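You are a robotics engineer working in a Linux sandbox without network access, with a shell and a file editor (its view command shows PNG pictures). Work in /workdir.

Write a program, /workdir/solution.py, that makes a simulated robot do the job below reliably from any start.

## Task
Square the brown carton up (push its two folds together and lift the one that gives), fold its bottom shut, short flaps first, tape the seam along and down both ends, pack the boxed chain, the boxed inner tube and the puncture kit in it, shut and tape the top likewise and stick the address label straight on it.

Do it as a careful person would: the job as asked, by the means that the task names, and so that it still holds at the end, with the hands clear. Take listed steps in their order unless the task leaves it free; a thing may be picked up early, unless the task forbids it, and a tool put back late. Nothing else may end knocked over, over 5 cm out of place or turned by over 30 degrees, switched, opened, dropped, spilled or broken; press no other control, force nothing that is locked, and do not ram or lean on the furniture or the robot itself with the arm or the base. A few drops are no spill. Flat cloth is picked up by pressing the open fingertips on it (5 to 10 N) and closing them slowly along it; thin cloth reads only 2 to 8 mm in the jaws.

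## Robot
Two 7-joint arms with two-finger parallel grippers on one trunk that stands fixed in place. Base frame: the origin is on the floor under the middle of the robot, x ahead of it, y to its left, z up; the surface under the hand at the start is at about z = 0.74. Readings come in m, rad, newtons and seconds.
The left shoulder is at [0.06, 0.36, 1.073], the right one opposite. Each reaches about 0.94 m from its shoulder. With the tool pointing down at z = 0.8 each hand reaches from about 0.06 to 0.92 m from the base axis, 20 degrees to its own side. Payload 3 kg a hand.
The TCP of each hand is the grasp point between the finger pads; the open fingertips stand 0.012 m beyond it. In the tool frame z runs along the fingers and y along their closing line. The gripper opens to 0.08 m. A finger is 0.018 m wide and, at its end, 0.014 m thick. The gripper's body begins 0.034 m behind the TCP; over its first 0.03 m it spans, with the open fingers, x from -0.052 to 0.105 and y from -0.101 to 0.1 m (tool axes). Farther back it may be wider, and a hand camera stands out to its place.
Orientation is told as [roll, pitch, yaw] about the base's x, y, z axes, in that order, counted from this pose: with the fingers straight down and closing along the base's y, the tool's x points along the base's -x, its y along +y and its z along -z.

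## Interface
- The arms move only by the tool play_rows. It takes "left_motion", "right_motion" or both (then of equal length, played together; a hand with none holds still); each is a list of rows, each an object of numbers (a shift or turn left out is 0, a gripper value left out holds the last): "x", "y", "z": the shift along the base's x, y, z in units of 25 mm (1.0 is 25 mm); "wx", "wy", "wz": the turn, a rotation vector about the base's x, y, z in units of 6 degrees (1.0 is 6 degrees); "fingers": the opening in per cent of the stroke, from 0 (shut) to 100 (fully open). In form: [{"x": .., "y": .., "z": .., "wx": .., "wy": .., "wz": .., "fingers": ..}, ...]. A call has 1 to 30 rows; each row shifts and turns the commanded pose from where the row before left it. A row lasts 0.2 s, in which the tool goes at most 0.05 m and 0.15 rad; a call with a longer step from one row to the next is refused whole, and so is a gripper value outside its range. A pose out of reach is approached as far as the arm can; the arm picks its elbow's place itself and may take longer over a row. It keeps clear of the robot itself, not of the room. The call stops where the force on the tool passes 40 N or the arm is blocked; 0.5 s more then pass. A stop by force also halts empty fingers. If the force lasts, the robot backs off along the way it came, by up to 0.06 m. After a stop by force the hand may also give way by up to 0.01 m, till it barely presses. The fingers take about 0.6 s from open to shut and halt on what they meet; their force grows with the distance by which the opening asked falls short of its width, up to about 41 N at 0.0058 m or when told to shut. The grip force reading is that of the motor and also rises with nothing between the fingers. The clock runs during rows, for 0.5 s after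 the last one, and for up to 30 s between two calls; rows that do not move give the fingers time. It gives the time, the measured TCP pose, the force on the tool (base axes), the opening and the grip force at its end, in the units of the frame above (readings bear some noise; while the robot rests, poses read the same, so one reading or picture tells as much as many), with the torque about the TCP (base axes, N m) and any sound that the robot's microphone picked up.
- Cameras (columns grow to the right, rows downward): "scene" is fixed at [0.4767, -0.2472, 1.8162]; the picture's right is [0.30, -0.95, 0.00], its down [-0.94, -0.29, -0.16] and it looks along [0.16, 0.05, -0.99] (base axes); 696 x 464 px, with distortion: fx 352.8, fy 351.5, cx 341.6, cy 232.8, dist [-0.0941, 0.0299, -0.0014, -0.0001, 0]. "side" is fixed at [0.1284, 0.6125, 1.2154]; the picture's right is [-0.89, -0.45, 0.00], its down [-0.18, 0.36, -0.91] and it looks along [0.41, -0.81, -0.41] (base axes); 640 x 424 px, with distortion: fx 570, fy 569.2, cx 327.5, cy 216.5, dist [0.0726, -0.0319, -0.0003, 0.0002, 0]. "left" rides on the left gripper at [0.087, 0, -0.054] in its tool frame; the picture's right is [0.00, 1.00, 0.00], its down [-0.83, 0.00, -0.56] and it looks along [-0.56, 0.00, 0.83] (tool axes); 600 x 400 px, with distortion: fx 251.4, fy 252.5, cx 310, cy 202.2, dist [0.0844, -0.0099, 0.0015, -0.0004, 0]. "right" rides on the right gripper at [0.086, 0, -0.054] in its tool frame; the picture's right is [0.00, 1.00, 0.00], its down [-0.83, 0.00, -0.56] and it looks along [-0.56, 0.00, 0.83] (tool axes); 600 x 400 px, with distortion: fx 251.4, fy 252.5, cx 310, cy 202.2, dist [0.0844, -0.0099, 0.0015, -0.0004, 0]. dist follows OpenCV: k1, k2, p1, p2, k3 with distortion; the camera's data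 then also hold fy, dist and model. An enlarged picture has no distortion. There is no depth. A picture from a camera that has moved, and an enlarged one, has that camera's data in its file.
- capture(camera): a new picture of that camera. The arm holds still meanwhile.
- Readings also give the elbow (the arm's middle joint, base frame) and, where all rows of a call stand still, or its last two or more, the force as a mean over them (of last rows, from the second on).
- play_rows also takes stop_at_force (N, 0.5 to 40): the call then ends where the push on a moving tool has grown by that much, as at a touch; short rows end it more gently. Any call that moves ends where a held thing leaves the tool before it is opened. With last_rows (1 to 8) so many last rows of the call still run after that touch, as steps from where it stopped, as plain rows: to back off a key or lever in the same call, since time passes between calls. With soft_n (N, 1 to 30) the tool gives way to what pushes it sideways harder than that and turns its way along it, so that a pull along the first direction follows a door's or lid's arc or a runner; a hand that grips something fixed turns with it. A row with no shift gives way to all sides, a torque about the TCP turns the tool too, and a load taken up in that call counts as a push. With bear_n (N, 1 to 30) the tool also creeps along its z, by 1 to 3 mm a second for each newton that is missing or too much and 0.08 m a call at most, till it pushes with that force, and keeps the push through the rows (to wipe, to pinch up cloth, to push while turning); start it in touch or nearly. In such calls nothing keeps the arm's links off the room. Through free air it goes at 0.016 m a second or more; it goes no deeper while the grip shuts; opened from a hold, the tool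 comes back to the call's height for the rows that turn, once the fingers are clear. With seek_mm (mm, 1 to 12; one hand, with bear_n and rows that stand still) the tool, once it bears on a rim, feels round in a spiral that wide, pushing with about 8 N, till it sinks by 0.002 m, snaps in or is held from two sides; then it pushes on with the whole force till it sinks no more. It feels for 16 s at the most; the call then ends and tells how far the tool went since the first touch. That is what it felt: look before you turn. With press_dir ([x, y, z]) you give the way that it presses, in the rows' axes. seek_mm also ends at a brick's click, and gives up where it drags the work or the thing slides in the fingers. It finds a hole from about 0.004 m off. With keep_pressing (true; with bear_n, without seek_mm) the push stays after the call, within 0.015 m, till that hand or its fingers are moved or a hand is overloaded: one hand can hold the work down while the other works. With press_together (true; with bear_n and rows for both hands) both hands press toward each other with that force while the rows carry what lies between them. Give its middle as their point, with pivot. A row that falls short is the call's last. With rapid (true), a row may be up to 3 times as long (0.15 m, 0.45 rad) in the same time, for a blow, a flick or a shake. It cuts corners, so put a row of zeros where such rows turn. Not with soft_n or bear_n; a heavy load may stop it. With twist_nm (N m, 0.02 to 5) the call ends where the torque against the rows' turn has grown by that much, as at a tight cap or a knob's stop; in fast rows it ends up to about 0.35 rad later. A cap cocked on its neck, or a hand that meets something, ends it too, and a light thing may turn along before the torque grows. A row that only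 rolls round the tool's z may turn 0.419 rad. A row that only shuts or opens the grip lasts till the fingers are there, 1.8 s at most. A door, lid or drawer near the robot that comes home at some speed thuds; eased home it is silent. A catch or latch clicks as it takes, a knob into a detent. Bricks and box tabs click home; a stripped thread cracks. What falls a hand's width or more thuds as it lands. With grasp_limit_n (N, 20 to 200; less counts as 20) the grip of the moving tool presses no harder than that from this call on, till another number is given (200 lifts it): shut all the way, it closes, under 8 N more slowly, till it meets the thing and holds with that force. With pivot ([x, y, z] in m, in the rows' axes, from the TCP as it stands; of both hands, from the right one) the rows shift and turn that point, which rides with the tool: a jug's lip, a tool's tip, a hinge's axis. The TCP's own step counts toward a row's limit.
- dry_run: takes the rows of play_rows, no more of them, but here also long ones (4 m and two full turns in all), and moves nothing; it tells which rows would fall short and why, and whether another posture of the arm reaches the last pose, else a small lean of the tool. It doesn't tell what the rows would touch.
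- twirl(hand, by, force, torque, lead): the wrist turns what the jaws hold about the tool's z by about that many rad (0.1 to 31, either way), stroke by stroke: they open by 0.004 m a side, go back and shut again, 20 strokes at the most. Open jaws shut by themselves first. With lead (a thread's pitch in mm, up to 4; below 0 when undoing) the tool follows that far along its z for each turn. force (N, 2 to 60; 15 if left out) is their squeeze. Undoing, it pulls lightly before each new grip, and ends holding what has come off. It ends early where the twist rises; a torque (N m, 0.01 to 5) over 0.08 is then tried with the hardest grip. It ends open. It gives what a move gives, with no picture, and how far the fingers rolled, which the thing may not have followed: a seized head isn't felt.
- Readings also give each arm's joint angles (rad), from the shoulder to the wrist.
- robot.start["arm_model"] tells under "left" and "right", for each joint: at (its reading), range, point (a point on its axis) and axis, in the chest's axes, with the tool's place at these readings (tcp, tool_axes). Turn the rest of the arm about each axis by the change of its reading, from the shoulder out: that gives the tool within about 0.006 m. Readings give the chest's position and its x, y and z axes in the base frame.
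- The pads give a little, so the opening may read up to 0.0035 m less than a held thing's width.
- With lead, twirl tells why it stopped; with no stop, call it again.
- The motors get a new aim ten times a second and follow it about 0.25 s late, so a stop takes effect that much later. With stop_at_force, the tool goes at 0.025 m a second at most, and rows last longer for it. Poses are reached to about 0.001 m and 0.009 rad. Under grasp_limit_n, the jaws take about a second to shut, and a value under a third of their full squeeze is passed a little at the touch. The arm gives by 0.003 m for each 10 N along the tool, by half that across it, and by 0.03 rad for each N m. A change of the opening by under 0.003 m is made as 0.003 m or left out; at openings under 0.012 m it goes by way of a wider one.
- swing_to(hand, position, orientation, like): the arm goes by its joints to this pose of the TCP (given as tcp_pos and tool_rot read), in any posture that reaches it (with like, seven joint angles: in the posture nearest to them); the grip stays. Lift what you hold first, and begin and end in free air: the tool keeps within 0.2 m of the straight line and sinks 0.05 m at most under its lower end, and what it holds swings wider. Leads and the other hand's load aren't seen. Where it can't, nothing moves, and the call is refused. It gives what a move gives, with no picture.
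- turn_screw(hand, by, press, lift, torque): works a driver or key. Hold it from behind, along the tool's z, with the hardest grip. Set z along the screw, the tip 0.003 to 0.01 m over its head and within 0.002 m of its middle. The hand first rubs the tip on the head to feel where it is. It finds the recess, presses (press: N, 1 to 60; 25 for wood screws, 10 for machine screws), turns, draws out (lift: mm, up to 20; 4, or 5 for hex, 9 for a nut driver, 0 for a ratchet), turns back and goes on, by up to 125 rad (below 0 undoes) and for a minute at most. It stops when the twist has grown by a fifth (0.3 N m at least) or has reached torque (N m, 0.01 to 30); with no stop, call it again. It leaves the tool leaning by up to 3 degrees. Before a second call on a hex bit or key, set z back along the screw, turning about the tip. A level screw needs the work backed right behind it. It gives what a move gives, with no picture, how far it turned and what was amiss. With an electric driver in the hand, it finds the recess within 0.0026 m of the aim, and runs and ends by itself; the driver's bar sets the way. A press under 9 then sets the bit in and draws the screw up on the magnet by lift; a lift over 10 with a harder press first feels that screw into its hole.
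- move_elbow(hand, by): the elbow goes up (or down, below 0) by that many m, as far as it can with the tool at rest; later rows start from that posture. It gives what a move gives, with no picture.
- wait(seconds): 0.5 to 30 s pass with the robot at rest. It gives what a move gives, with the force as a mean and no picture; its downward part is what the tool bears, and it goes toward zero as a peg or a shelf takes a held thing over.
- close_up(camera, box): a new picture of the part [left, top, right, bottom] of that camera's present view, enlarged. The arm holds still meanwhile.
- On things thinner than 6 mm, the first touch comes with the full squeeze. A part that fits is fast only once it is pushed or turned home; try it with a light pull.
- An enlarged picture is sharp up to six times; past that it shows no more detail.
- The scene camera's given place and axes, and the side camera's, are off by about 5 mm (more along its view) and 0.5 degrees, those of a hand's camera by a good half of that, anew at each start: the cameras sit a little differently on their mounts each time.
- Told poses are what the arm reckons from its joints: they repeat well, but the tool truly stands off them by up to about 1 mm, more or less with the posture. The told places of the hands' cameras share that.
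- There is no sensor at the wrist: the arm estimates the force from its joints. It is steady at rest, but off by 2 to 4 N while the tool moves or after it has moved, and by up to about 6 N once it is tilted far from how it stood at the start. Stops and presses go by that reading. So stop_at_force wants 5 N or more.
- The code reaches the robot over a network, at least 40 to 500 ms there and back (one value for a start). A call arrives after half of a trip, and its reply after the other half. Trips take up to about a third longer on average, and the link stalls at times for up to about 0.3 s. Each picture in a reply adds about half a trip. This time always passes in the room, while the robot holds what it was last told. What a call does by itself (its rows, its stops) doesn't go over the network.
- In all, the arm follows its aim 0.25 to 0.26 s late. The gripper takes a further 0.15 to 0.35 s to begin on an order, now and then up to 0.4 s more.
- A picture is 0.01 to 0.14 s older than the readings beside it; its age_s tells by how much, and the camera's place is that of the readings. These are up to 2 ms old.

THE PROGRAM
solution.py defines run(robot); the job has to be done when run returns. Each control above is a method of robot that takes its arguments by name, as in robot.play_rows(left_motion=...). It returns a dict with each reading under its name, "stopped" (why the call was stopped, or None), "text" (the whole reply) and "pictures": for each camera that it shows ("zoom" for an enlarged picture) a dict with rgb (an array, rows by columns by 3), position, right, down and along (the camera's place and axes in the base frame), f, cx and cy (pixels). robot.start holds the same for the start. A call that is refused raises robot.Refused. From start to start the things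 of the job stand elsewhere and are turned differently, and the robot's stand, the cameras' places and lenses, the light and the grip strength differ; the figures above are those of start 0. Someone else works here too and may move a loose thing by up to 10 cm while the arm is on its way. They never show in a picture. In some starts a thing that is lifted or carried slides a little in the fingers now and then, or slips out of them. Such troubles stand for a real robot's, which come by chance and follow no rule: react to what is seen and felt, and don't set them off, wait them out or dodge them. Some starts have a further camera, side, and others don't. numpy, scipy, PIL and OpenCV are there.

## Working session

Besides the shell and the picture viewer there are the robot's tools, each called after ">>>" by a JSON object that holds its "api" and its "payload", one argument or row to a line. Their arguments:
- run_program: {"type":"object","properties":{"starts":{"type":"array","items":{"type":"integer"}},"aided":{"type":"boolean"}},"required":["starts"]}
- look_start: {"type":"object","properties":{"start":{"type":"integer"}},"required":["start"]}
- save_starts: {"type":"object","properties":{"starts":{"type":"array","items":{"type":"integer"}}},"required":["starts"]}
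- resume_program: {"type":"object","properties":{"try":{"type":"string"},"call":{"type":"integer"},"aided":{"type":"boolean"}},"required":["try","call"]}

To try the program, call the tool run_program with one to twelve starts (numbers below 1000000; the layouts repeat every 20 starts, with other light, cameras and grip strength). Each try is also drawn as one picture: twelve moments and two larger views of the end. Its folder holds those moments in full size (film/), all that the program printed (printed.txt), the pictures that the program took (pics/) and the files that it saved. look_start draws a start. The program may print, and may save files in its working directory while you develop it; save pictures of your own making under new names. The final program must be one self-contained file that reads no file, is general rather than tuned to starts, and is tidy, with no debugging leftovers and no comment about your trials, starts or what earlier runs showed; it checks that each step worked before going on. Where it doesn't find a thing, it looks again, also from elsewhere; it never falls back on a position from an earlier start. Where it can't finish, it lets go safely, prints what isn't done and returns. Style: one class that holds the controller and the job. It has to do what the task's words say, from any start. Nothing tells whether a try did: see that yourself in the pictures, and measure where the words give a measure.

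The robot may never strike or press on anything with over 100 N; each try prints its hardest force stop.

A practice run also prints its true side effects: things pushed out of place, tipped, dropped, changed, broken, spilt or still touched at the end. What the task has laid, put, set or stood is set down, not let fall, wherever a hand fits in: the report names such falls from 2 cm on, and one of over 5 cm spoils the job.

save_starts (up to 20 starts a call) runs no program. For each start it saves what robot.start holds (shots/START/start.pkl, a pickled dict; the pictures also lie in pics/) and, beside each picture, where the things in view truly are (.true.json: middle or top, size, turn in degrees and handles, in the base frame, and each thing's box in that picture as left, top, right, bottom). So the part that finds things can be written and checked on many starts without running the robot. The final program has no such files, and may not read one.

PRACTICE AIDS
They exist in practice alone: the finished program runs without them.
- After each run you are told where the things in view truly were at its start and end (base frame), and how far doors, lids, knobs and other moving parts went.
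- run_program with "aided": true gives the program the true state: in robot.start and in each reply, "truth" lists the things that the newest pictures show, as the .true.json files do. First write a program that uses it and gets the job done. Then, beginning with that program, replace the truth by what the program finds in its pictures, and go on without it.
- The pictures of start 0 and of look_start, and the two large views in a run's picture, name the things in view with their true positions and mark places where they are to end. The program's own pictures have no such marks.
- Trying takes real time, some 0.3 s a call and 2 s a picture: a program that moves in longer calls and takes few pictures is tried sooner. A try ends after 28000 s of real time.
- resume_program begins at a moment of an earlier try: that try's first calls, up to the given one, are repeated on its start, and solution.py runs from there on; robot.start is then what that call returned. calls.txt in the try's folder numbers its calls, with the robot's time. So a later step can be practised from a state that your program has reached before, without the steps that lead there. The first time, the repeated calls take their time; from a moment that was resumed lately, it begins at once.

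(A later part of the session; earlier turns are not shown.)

>>> {"api": "run_program", "payload": {
  "starts": [0],
  "aided": true
}}

```text
start 0: the program ran to its end; ended at 41 s after 17 calls; force stops 1, the hardest at 40 N; side effects: parcel gun is still touched; picture: runs/046_start0/film.png
truly, at the start (base frame, m): brown carton middle [0.511, -0.184, 0.742], turned -100.0 degrees; boxed chain middle [0.505, 0.109, 0.757], turned -4.0 degrees; brown carton inside top [0.472, -0.177, 0.819], turned -100.0 degrees; boxed inner tube middle [0.51, 0.189, 0.766], turned -4.0 degrees; puncture kit middle [0.499, 0.03, 0.756], turned -4.0 degrees; address label middle [0.719, -0.411, 0.815], turned -76.0 degrees; brown carton back bottom flap middle [0.402, -0.316, 0.751], turned to 0.0 degrees (shut 90.0, open 0.0); brown carton right bottom flap middle [0.399, -0.352, 0.744], turned to -0.0 degrees (shut 90.0, open 0.0); brown carton back wall middle [0.484, -0.331, 0.751], turned to 178.0 degrees (shut 90.0, open 0.0); folded orange t-shirt middle [0.76, 0.207, 0.771], turned -89.0 degrees; brown carton back top flap middle [0.567, -0.346, 0.751], turned to 0.0 degrees (shut 90.0, open 0.0); folded orange t-shirt middle [0.768, 0.212, 0.75], turned -91.0 degrees; order tray middle [0.505, 0.109, 0.747], turned -94.0 degrees; brown carton front bottom flap middle [0.429, -0.169, 0.742], turned to 0.0 degrees (shut 90.0, open 0.0); brown carton left bottom flap middle [0.439, -0.135, 0.749], turned to 0.0 degrees (shut 90.0, open 0.0); brown carton left wall middle [0.517, -0.149, 0.749], turned to 2.0 degrees (shut 90.0, open 0.0)
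truly, at the end (base frame, m): brown carton middle [0.511, -0.184, 0.744], turned -100.0 degrees; boxed chain middle [0.505, 0.109, 0.757], turned -4.0 degrees; brown carton inside top [0.472, -0.178, 0.82], turned -100.0 degrees; boxed inner tube middle [0.51, 0.189, 0.766], turned -4.0 degrees; puncture kit middle [0.499, 0.03, 0.756], turned -4.0 degrees; address label middle [0.719, -0.411, 0.815], turned -76.0 degrees; brown carton left wall middle [0.517, -0.149, 0.751], turned to 2.0 degrees (shut 90.0, open 0.0); brown carton right wall middle [0.478, -0.366, 0.743], turned to 2.0 degrees (shut 90.0, open 0.0); brown carton left bottom flap middle [0.439, -0.135, 0.751], turned to -0.0 degrees (shut 90.0, open 0.0); brown carton left top flap middle [0.596, -0.164, 0.751], turned to 0.0 degrees (shut 90.0, open 0.0); brown carton right top flap middle [0.556, -0.38, 0.743], turned to -0.0 degrees (shut 90.0, open 0.0); red tape gun middle [0.464, -0.562, 0.769], turned -88.0 degrees; brown carton right bottom flap middle [0.399, -0.352, 0.743], turned to 0.6 degrees (shut 90.0, open 0.0); brown carton back wall middle [0.484, -0.331, 0.75], turned to 178.0 degrees (shut 90.0, open 0.0); brown carton front bottom flap middle [0.429, -0.169, 0.744], turned to 0.0 degrees (shut 90.0, open 0.0); brown carton back top flap middle [0.567, -0.347, 0.75], turned to 0.0 degrees (shut 90.0, open 0.0)
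truly, parts that move: brown carton back bottom flap turns from 90 (shut) to 0 (open) degrees: 0 at the start, 0 to 0 on the way, 0 at the end; brown carton right bottom flap turns from 90 (shut) to 0 (open) degrees: -0 at the start, -0 to 0.6 on the way, 0.6 at the end; brown carton back wall turns from 90 (shut) to 0 (open) degrees: 178 at the start, 178 to 178 on the way, 178 at the end; brown carton back top flap turns from 90 (shut) to 0 (open) degrees: 0 at the start, 0 to 0 on the way, 0 at the end; brown carton front bottom flap turns from 90 (shut) to 0 (open) degrees: 0 at the start, 0 to 0 on the way, 0 at the end; brown carton left bottom flap turns from 90 (shut) to 0 (open) degrees: 0 at the start, 0 to 0 on the way, -0 at the end; brown carton left wall turns from 90 (shut) to 0 (open) degrees: 2 at the start, 2 to 2 on the way, 2 at the end; brown carton front top flap turns from 90 (shut) to 0 (open) degrees: 0 at the start, 0 to 0 on the way, 0 at the end
```

```bash
cd /workdir; d=$(ls -d runs/* | tail -1); cat $d/log.txt; tail -3 $d/calls.txt
```

```text
[0] find the things call 0 t0 real 0
   ~moved folded blue shorts [0.761, -0.71, 0.764] y-89.0 -> [0.767, -0.704, 0.748] y-91.0 t0 call 4
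   ~moved folded blue shorts [0.767, -0.704, 0.748] y-91.0 -> [0.761, -0.71, 0.764] y-89.0 t0 call 5
   ~moved folded blue shorts [0.761, -0.71, 0.764] y-89.0 -> [0.767, -0.704, 0.748] y-91.0 t0 call 5
   ~moved folded blue shorts [0.767, -0.704, 0.748] y-91.0 -> [0.761, -0.71, 0.764] y-89.0 t0 call 6
   ~moved folded blue shorts [0.761, -0.71, 0.764] y-89.0 -> [0.767, -0.704, 0.748] y-91.0 t0 call 6
[1] square the carton up call 12 t15 real 30
   rec[15] flat carton (0.496,-0.257,-10.2) q0.31 err [-1.7  1.3 -0.2]
   room 0.34 29
   stop call 16: stopped in row 5 (right hand): the force on the tool passed its limit at 40 N (the readings are from after the stop); the commande
   FAIL Failure('stopped in row 5 (right hand): the force on the tool passed its limit at 40 N (the readings are from after the stop); the commanded pose is now the measured one') ['f:1513', 'square_up:1159', 'travel:598', 'move:545']
END call 17 t40 real 45
15 35.7 s capture
16 40.4 s play_rows
17 40.6 s capture
```

```bash
cd /workdir && wc -l src/* && cat build.py && cat src/a_head.py
```

```text
  289 src/a_head.py
  199 src/a_paths.py
  115 src/b_arm.py
  241 src/c_see.py
  126 src/d_plan.py
  450 src/e_job.py
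  102 src/z_dev.py
 1522 total
"""build.py final | dev [run step] [last=N] [ov=0] [stop=0]"""
import sys,base64,pickle,glob
src=''.join(open(f'/workdir/src/{n}.py').read() for n in('a_head','a_paths','b_arm','c_see','d_plan','e_job'))
a=[x for x in sys.argv[2:] if '=' not in x]; kw=dict(x.split('=') for x in sys.argv[2:] if '=' in x)
if sys.argv[1]=='dev':
    st=b''
    if a:
        d=glob.glob(f'/workdir/runs/{a[0]}*')[0]; st=open(f'{d}/state_{int(a[1]):02d}.pkl','rb').read(); print('resume',d.split('/')[-1],'call',pickle.loads(st)['n'])
    src+=f"STATE={base64.b64encode(st)!r}\nLAST={kw.get('last',99)}\nOVERRIDE={kw.get('ov',1)}\nSTOP_ON_FAIL={kw.get('stop',1)}\n"+open('/workdir/src/z_dev.py').read()
compile(src,'s','exec'); open('/workdir/solution.py','w').write(src); print(len(src.splitlines()),'lines')
"""Erect, pack, tape and label a carton with a two-armed robot.

Places are (x, y, heading in degrees) on the table. A hand pose is (TCP position,
tool axes as columns). A box is (centre, axes as columns, half sizes). Shapes and
hand paths are laid out in a thing's own frame, with heights above the table.
"""
import functools
import itertools
import math
from types import SimpleNamespace

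import cv2
import numpy as np
from scipy.optimize import least_squares
from scipy.spatial.transform import Rotation

X, Y, Z = EYE = np.eye(3)
TABLE = 0.74
SIDE = {"left": 1, "right": -1}
STROKE = 0.08                                     # full opening of the jaws
CAMERA = np.array([0.087, 0, -0.054])             # in the tool frame
ROW_UNITS = np.repeat([0.025, math.radians(6)], 3)

# The carton, measured between the middles of its boards.
LENGTH, WIDTH, WALL, FLAP, BOARD = 0.224, 0.154, 0.091, 0.076, 0.004
FOLDS = 0.37                                      # fold to fold, lying flat
HINGE = {"inverted": FLAP + WALL, "upright": WALL + BOARD / 2}   # upper long flaps

KIT, CHAIN, TUBE = "puncture kit", "boxed chain", "boxed inner tube"
TRAY_NAME, LABEL_NAME, GUN, FLAT = "tray", "label", "tape gun", "flat carton"
GOODS = {KIT: (0.085, 0.040, 0.024), CHAIN: (0.115, 0.052, 0.026), TUBE: (0.110, 0.045, 0.045)}
CEILING = {FLAT: 0.11, "lying": 0.19, "inverted": 0.265, "on end": 0.255, "upright": 0.195}
TRAY, TRAY_FLOOR = (0.19, 0.26, 0.014), 0.004
LABEL, LABEL_HEIGHT, LABEL_STIFF = (0.114, 0.076), 0.075, 0.038
CARTON_FIT = 0.15                                 # the least fit that counts as seeing the carton

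# The tape gun lying on its side, x from the handle toward the roller.
GUN_GRIP = np.array([-0.040, -0.0178, 0.027])
GUN_ROLLER = np.array([0.1418, -0.0481, 0.029])
GUN_HUB = np.array([0.0362, 0.0103, 0.054])

# Rough postures, from the shoulder to the wrist; the left arm's readings are mirrored.
BESIDE = (0.0, 0.6, 0.3, 1.9, 0.6, 0.9, -1.6)
ABOVE = (0.0, 0.3, 0.0, 2.2, 0.0, 0.7, 0.0)
AT_GUN = (0.0, 0.0, 0.0, 2.3, 0.0, 0.8, 1.4)
WITH_GUN = (0.0, 0.6, 0.15, 1.64, 1.7, 1.26, 0.87)
WITH_LABEL = (-0.15, 0.61, 0.21, 1.97, -2.39, 0.3, 0.87)


class Failure(Exception):
    """A step could not be made to work."""


def vec(*values):
    return np.array(values, float)


def unit(v):
    return v / np.linalg.norm(v, axis=-1, keepdims=True)


def sin(degrees):
    return np.sin(np.radians(degrees))


def cos(degrees):
    return np.cos(np.radians(degrees))


def wrap(degrees, middle=0.0, period=360.0):
    """The equivalent angle that is nearest to middle."""
    return (degrees - middle + period / 2) % period - period / 2 + middle


def rot(axis, degrees):
    return Rotation.from_rotvec(np.multiply.outer(np.radians(degrees), axis)).as_matrix()


def down(yaw):
    """Tool axes with the fingers pointing down."""
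    return rot(Z, yaw) @ np.diag([-1.0, 1.0, -1.0])


def flank(side, lean, swing=0.0):
    """Tool axes on the +y or -y side of a thing: jaws along x, fingers leaning inward."""
    return rot(Y, -swing) @ rot(X, -side * lean) @ down(-side * 90)


def tip(point, axes, edge=0.0):
    """The hand pose that puts the fingertips (or an edge of them) at a point."""
    return point - axes @ vec(edge, 0, 0.012), axes


def origin(place):
    return vec(place[0], place[1], TABLE)


def placed(place, thing):
    """A hand pose or a box, from a thing's frame into the base frame."""
    turn = rot(Z, place[2])
    return (origin(place) + turn @ thing[0], turn @ thing[1], *thing[2:])


def seen_from(place, pose):
    """A pose, from the base frame into a thing's frame."""
    turn = rot(Z, -place[2])
    return turn @ (pose[0] - origin(place)), turn @ pose[1]


def key_at(place, key):
    return {hand: placed(place, pose) for hand, pose in key.items()}


def shifted(place, x=0.0, y=0.0, heading=0.0):
    return vec(*(origin(place) + rot(Z, place[2]) @ vec(x, y, 0))[:2], place[2] + heading)


def block(x, y, z):
    """An axis-parallel box from its three ranges."""
    low, high = np.array([x, y, z], float).T
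    return (low + high) / 2, EYE, (high - low) / 2


def hand_boxes(pose, gap):
    """Fingers, body, camera and wrist of a hand."""
    parts = [block((-0.03, 0.03), (-0.102, 0.102), (-0.1, -0.034)),
             block((-0.055, -0.03), (-0.02, 0.02), (-0.087, -0.046)),
             block((0.075, 0.113), (-0.018, 0.018), (-0.085, -0.052)),
             block((-0.088, 0.045), (-0.045, 0.045), (-0.155, -0.11)),
             block((-0.05, 0.05), (-0.05, 0.05), (-0.25, -0.155))]
    for s in (1, -1):
        parts += [block((-0.009, 0.009), sorted((s * gap / 2, s * (gap / 2 + 0.014))), (-0.01, 0.012)),
                  block((-0.011, 0.011), sorted((s * gap / 2, s * (gap / 2 + 0.026))), (-0.034, -0.01))]
    return [(pose[0] + pose[1] @ c, pose[1] @ axes, half) for c, axes, half in parts]


def carton_boxes(stance, angles=(0, 0, 0, 0, 0)):
    """The boards of the squared carton.

    The angles are those of the upper flaps at -x, +x, -y and +y (0 is straight up,
    90 is shut) and the skew of the walls. Its length is along x, but along y when lying.
    """
    boards = []
    slant = rot(Z, angles[4])
    for i, s in enumerate((-1, 1)):
        walls = ((slant @ (s * Y * WIDTH / 2), rot(Z, s * 90), LENGTH, WALL, angles[2 + i]),
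                 (s * X * LENGTH / 2, slant @ rot(Z, 90 - s * 90), WIDTH - BOARD, WALL - 2 * BOARD, angles[i]))
        for centre, axes, width, height, angle in walls:
            boards.append((centre, axes, vec(BOARD, width + BOARD, height) / 2))
            for up, bend in ((1, angle), (-1, 90 * (stance == "upright"))):
                flap = axes @ rot(Y, -up * bend)
                boards.append((centre + up * (Z * height + flap[:, 2] * FLAP) / 2, flap,
                               vec(BOARD, width - BOARD / 2, FLAP) / 2))
    if stance == "lying":
        turn, middle = rot(Z, -90) @ rot(X, 90), Z * (WIDTH * cos(angles[4]) + BOARD) / 2
    elif stance == "on end":
        turn, middle = rot(Y, -90), vec(BOARD / 2 - FLAP, 0, LENGTH + BOARD) / 2
    else:
        turn, middle = EYE, Z * (HINGE[stance] - WALL / 2)
    return [(turn @ c + middle, turn @ axes, half) for c, axes, half in boards]


def flat_boxes():
    """The flat carton; the fold that gives is at -y."""
    boards, fold, slit = [], FOLDS / 2, (LENGTH - WIDTH) / 2
    for start, end, band, z in ((slit, fold, WALL / 2 - BOARD, (BOARD, 0.0105)), (-fold, slit, WALL / 2, (BOARD, 0.0125)),
                                (-slit, fold, WALL / 2, (0, BOARD)), (-fold, -slit, WALL / 2 - BOARD, (0, BOARD))):
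        boards.append(block((-band, band), (start, end), z))
        boards += [block(sorted((s * band, s * (band + FLAP))), (start + 0.0028, end - 0.0028), z) for s in (1, -1)]
    return boards


def goods_boxes(name, floor=TRAY_FLOOR):
    size = vec(*GOODS[name])
    return [(Z * (floor + size[2] / 2), EYE, size / 2)]


def tray_boxes():
    x, y, z = TRAY[0] / 2, TRAY[1] / 2, (0, TRAY[2])
    return [box for s in (1, -1) for box in (block(sorted((s * x, s * (x - 0.008))), (-y, y), z),
                                             block((-x, x), sorted((s * y, s * (y - 0.008))), z))]


def label_boxes(height):
    return [(Z * height, EYE, vec(*LABEL, 0.0004) / 2)]


def feeder_boxes():
    """The feeder, in the frame of the label that lies on it."""
    return [block((-0.034, 0.085), (-0.06, 0.06), (0, LABEL_HEIGHT - 0.001))]


def gun_boxes():
    return [block((-0.152, -0.022), (-0.0288, -0.0068), (0.016, 0.042)),
            block((-0.018, 0.09), (-0.044, 0.064), (0, 0.054)),
            block((0.09, 0.154), (-0.06, 0.0), (0, 0.054)),
            block((-0.045, -0.018), (-0.02, 0.032), (0, 0.02))]


SOLIDS = {name: goods_boxes(name) for name in GOODS} | {
    TRAY_NAME: [(Z * TRAY[2] / 2, EYE, vec(*TRAY) / 2)], GUN: gun_boxes(),
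    LABEL_NAME: feeder_boxes() + [block((-LABEL[0] / 2, 0), (-LABEL[1] / 2, LABEL[1] / 2), (0.03, LABEL_HEIGHT))]}


def outline(boxes, spacing=0.007, shortest=0.008):
    """Points along the edges of boxes, with the directions of those edges."""
    points, directions = [], []
    for centre, axes, half in boxes:
        for k in range(3):
            if 2 * half[k] < shortest:
                continue
            count = max(2, round(2 * half[k] / spacing))
            along = np.outer((2 * np.arange(count) + 1) / count - 1, axes[:, k] * half[k])
            a, b = (axes[:, j] * half[j] for j in range(3) if j != k)
            for corner in (a + b, a - b, b - a, -a - b):
                points.append(centre + corner + along)
                directions.append(np.tile(axes[:, k], (count, 1)))
    return np.vstack(points), np.vstack(directions)


def shape(boxes, rings=(), colour=None):
    """What a camera sees of a thing: solid boxes, edges (also level rings) and the first box's colour."""
    points, directions = outline(boxes)
    for centre, radius in rings:
        angles = np.linspace(0, 360, round(radius * 1000), endpoint=False)
        spokes = rot(Z, angles) @ X
        points = np.vstack([points, centre + radius * spokes])
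        directions = np.vstack([directions, np.cross(Z, spokes)])
    return SimpleNamespace(boxes=boxes, points=points, directions=directions, colour=colour)


def colours_of(rgb, usual):
    """Hue, saturation, and brightness as a multiple of the usual one."""
    hue, saturation, value = cv2.split(cv2.cvtColor(rgb.astype(np.float32), cv2.COLOR_RGB2HSV))
    return hue, saturation, value / usual


def tint(hue, span, saturation):
    return lambda h, s, v: (abs(wrap(h - hue)) < span) & (s > saturation)


def cloth_colour(h, s, v):
    return tint(10, 12, 0.55)(h, s, v) | tint(220, 25, 0.25)(h, s, v)


SHAPES = {
    KIT: shape(goods_boxes(KIT), colour=tint(278, 35, 0.15)),
    CHAIN: shape(goods_boxes(CHAIN), colour=lambda h, s, v: tint(24, 12, 0.2)(h, s, v) & (v * (0.3 + s) > 1.05)),
    TUBE: shape(goods_boxes(TUBE), colour=tint(175, 35, 0.15)),
    GUN: shape(gun_boxes()[:1], [(GUN_HUB, 0.037), (GUN_HUB, 0.054), (vec(*GUN_ROLLER[:2], 0.055), 0.012)], tint(0, 13, 0.45)),
    LABEL_NAME: shape(label_boxes(LABEL_HEIGHT), colour=lambda h, s, v: (s < 0.28) & (v > 1.15)),
    TRAY_NAME: shape(tray_boxes()),
    FLAT: shape(flat_boxes())}


def hidden(points, eye, boxes):
    """Which points have a box between them and the eye."""
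    blocked = np.zeros(len(points), bool)
    for centre, axes, half in boxes:
        start, way = (points - centre) @ axes, (eye - points) @ axes + 1e-12
        half = np.maximum(half - 0.0004, 0.0001)
        a, b = (-half - start) / way, (half - start) / way
        blocked |= np.maximum(np.minimum(a, b).max(1), 0) < np.minimum(np.maximum(a, b).min(1), 0.9)
    return blocked


def distance(points, boxes):
    """Signed distance from each point to the nearest box."""
    nearest = np.full(points.shape[:-1], 1.0)
    for centre, axes, half in boxes:
        outside = np.abs((points - centre) @ axes) - half
        gap = np.linalg.norm(np.maximum(outside, 0), axis=-1) + np.minimum(outside.max(-1), 0)
        nearest = np.minimum(nearest, gap)
    return nearest


def spread(places, points):
    """The points of a thing in the base frame, for each of many places."""
    c, s = cos(places[:, 2:3]), sin(places[:, 2:3])
    x, y, z = points.T
    return np.stack(np.broadcast_arrays(places[:, :1] + c * x - s * y, places[:, 1:2] + s * x + c * y, z + TABLE), -1)


def lattice(middle, spans, steps):
    ranges = [m + step * np.arange(-round(span / step), round(span / step) + 1)
              for m, span, step in zip(middle, spans, steps)]
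    return np.stack(np.meshgrid(*ranges, indexing="ij"), -1).reshape(-1, len(ranges))
```

```bash
cd /workdir && cat src/a_paths.py
```

```text
# A key maps hands to (TCP position, tool axes, opening); a path is a list of keys.

def both(make):
    return {hand: make(side) for hand, side in SIDE.items()}


def raised(key, height):
    return {hand: (position + Z * height, *rest) for hand, (position, *rest) in key.items()}


def lookout(target, bearing, radius=0.25, height=0.28):
    """A hand pose whose camera looks at a point, which it sees clear of the fingers."""
    axes = down(bearing - 180) @ rot(Y, 26 - math.degrees(math.atan2(radius, height)))
    return target + rot(Z, bearing) @ vec(radius, 0, height) - axes @ CAMERA, axes, STROKE


def parked(hand):
    return {hand: (vec(0.38, {"left": 0.38, "right": -0.5}[hand], 1.08), down(-60 * SIDE[hand]), STROKE)}


def other(hand):
    return "right" if hand == "left" else "left"


def dragging(height):
    """Fingertips on the walls of the flat carton."""
    return both(lambda s: (*tip(vec(0, s * 0.115, height), flank(s, 8)), 0.048))


def at_folds(left, right):
    """The fingertips' inner edges at the height of the flat carton's two hinges."""
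    spots = {1: vec(0, left, 0.0045), -1: vec(0, right, 0.0095)}
    return both(lambda s: (*tip(spots[s], flank(s, 6 + 2 * s), -0.009), 0.048))


def squaring(fold=FOLDS / 2, span=FOLDS):
    """Paths that start the fold that gives, bend the carton well past square and ease it back."""
    def key(angle, roll, shift):
        squeeze = np.interp(angle, (2, 4, 6, 8, 10, 15, 25, 50), (8, 12, 14, 14, 12, 5, 3, 0)) / 1000
        left = vec(0, fold - shift, 0.0045 + 0.22 * sin(roll))
        diagonal = rot(X, roll) @ vec(0, -0.22 - 0.15 * cos(angle), 0.15 * sin(angle))
        right = left + diagonal + unit(diagonal) * (span - FOLDS - squeeze)
        return {"left": (*tip(left, flank(1, max(8, angle - roll - 45)), -0.009), 0.048),
                "right": (*tip(right, flank(-1, min(4 + angle / 5, 8)), -0.009), 0.048)}

    start = [key(a, 0, max(0, a - 10) / 3000) for a in (2, 4, 6, 8, 10, 15, 25)]
    bend = [key(a, np.interp(a, (25, 50, 90, 135), (0, 5, 22, 47)), np.interp(a, (25, 135), (0.005, 0.11)))
            for a in range(30, 136, 5)]
    ease = [key(a, np.interp(a, (90, 135), (9, 47)), np.interp(a, (90, 135), (0.09, 0.11))) for a in range(130, 89, -5)]
    away = {"left": vec(0, 0.015, 0.02), "right": vec(0, -0.04, 0)}
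    return start, bend, ease + [{hand: (p + away[hand], *rest) for hand, (p, *rest) in ease[-1].items()}]


def clamping(centre, half, lean, swing):
    """The fingertips of both hands on the two sides of a thing."""
    return both(lambda s: (*tip(centre + s * half * Y, flank(s, lean, swing), -0.009), 0.056))


def tumbling(size, grip, lean, swing, by, shift=0.0):
    """Paths that come up to a box, squeeze it, turn it a quarter about y, set it down and let go."""
    def key(angle, lift, spare):
        centre = vec(shift * angle / by, 0, (size[2] * cos(angle) + size[0] * abs(sin(angle))) / 2 + lift)
        return clamping(centre + rot(Y, angle) @ grip, size[1] / 2 + spare, lean, swing - angle)

    return ([key(0, 0.02, 0.022), key(0, 0, 0.015)], [key(0, 0, -0.004)],
            [key(a, 0.012, -0.004) for a in np.linspace(0, by, 10)], [key(by, 0, -0.004)], [key(by, 0, 0.022)])


def standing_up(swing, skew=0.0):
    """The lying carton goes onto its top flaps."""
    return tumbling((2 * FLAP + WALL - 0.002, LENGTH + BOARD, WIDTH + BOARD), vec(0, 0.035 * sin(skew), 0.035), 45, swing, 90)


def turning_over():
    """The carton goes from its top flaps onto one end, and from there onto its bottom."""
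    length, width, height = LENGTH + BOARD, WIDTH + BOARD, HINGE["inverted"] + BOARD / 2
    return (tumbling((length, width, height), vec(0, 0, 0.0375), 41, -62, -90),
            tumbling((height, width, length), vec(-0.0095, 0, 0), 41, -65, -90, 0.03))


def short_fold(stance, angle, radius, spare=0.0, yaws=(-90, 90)):
    """One finger of each upright hand on a short flap: the left at -x, the right at +x."""
    def pose(s):
        along, normal = vec(s * sin(angle), 0, cos(angle)), vec(-s * cos(angle), 0, sin(angle))
        point = vec(-s * LENGTH / 2, 0, HINGE[stance] - BOARD) + along * radius + normal * (0.002 + spare)
        return (*tip(point - s * X * np.interp(angle, (90, 105), (0.054, 0.04)), down(yaws[s < 0])), STROKE)

    return both(pose)


def long_fold(stance, angle, radius=0.055, spare=0.0, outward=False):
    """The fingertips of each hand on the outside of a long flap, or on its inside to bend it outward."""
    def pose(s):
        lean = np.interp(-angle, (0, 40, 90), (22, 15, 8)) if outward else np.interp(angle, (-40, 0), (40, 32))
        axes, hinge = flank(s, lean), vec(0, s * WIDTH / 2, HINGE[stance])
        along, normal = vec(0, -s * sin(angle), cos(angle)), vec(0, s * cos(angle), sin(angle)) * (-1 if outward else 1)
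        if angle <= -lean and not outward:
            return hinge + along * 0.075 + normal * 0.002 + axes @ vec(0.009 + spare, 0, 0.003), axes, STROKE
        thickness = 0.009 * (abs(normal @ axes[:, 0]) + abs(normal @ axes[:, 2]))
        return hinge + along * radius + normal * (0.002 + thickness + spare) - axes[:, 2] * 0.003, axes, STROKE

    return both(pose)


def splaying():
    """Paths that bend the long top flaps far outward, and leave them again."""
    arc = ((0, 0.06), (10, 0.06), (20, 0.06), (35, 0.055), (50, 0.055), (65, 0.055), (80, 0.05), (95, 0.05),
           (110, 0.05), (125, 0.05), (135, 0.05))
    return ([long_fold("upright", 0, r, 0.008, True) for r in (0.11, 0.06)]
            + [long_fold("upright", -a, r, 0, True) for a, r in arc],
            [long_fold("upright", -a, 0.05, 0.005, True) for a in (120, 105, 90, 75, 60)])


def scooping(hand):
    """A hand gets under a splayed long flap and brings it up and over."""
    position, axes, opening = long_fold("upright", -85, spare=0.008)[hand]
    return ([{hand: (position - axes[:, 2] * back + Z * up, axes, opening)} for back, up in ((0.05, 0.06), (0.05, 0), (0, 0))]
            + [{hand: long_fold("upright", a)[hand]} for a in (-80, -65, -50, -40, -25, -10, 0, 15, 30, 45, 60)])


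def holding(x, y, height, axes, opening=STROKE):
    """The outer edges of the fingertips at a point."""
    return (*tip(vec(x, y, height), axes, 0.009), opening)


def gun_at(x, height, pitch, y=0.0):
    """The right hand holds the gun on edge, with its roller at a point."""
    axes = rot(Y, pitch) @ np.column_stack([-Z, X, -Y])
    return {"right": (vec(x, y, height) + axes @ (GUN_GRIP - GUN_ROLLER), axes @ down(0), None)}


def taping(top):
    """The gun's paths: beside the far end, up it, to the middle, on to the near end, down it, the cut, away."""
    def path(*stations):
        return [gun_at(x, top + z, pitch) for x, z, pitch in stations]

    return SimpleNamespace(
        near_end=path((0.145, 0.04, 0), (0.14, -0.05, 0)),
        rise=path((0.120, -0.05, 0), (0.120, -0.003, 0), (0.119, 0.0025, 0), (0.116, 0.006, 0), (0.112, 0.007, 0)),
        first_half=path((0, 0.007, 0)),
        second_half=path((-0.05, 0.008, -25), (-0.108, 0.008, -58)),
        descent=path((-0.113, 0.011, -58), (-0.124, 0.006, -58), (-0.128, -0.004, -58), (-0.125, -0.012, -58),
                     (-0.121, -0.014, -58), (-0.121, -0.055, -58)),
        cut=path((-0.123, -0.055, -45), (-0.126, -0.055, -35), (-0.129, -0.055, -25), (-0.17, -0.055, -25)),
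        away=path((-0.17, 0.04, -25)) + [gun_at(-0.12, top + 0.06, -10, -0.2)])


def lowering(name, hand):
    """Where a hand lets go of a thing in the carton: the flat ones on either side of the tall one."""
    x, roll = {KIT: (0.033, 28), CHAIN: (-0.033, -28), TUBE: (0.002, 0)}[name]
    _, width, height = GOODS[name]
    z = (0.008 if roll else 0.005) + (height - 0.002) * cos(roll) + width / 2 * abs(sin(roll))
    return {hand: (vec(x, 0, z), rot(Y, -roll) @ down(-90 * SIDE[hand]) @ rot(Y, 15), None)}


def grasping(name, hand, yaw, floor=TRAY_FLOOR):
    """The open jaws round the top of a thing that is to be packed."""
    _, width, height = GOODS[name]
    return {hand: (Z * (floor + height - 0.002), down(yaw) @ rot(Y, 15), width + 0.018)}


def pinching_ends(opening):
    """The jaws of both hands round the short flaps of the upright carton."""
    return both(lambda s: (vec(-s * LENGTH / 2, s * 0.045, 0.152), down(-s * 90), opening))


def label_hand(point, pitch, opening=None):
    """The right hand with its jaws one above the other, pointing along +x and down."""
    return {"right": (point, rot(Y, -pitch) @ down(90), opening)}


def peeling(height=LABEL_HEIGHT):
    """The way of the jaws round the label's free end."""
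    edge = vec(-LABEL[0] / 2, 0, height)
    return [label_hand(edge + vec(x, 0, z), 45, opening) for x, z, opening in
            ((-0.0177, 0.0297, 0.04), (0.0035, 0.0085, 0.04), (0.0125, 0.0255, 0.04))]


def laying(top):
    """The label's far end touches first; then the hand sinks and lays the rest down."""
    far = vec(0.05, -0.036, top)
    return [label_hand(far + vec(-back, 0, up), pitch) for back, up, pitch in
            ((0.088, 0.12, 35), (0.086, 0.07, 35), (0.094, 0.05, 45), (0.102, 0.022, 55))]


def work(boxes, *parts, errand=None):
    """What a piece of work asks of the carton's place.

    parts are (path, rough posture); an errand is a path in the base frame that must pass the carton.
    """
    hands = [box for path, _ in parts for key in path for p, axes, opening in key.values()
             for box in hand_boxes((p, axes), STROKE if opening is None else opening)]
    points = outline(hands + boxes, 0.012, 0)[0]
    points = points[np.argsort(points[:, 2])]
    points = points[np.unique(np.round(points[:, :2] / 0.012), axis=0, return_index=True)[1]]
    visitors = [box for key in errand or () for p, axes, _ in key.values() for box in hand_boxes((p, axes), STROKE)]
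    return SimpleNamespace(parts=parts, low=points[points[:, 2] < 0.1], carton=outline(boxes, 0.015)[0], visitors=visitors)
```

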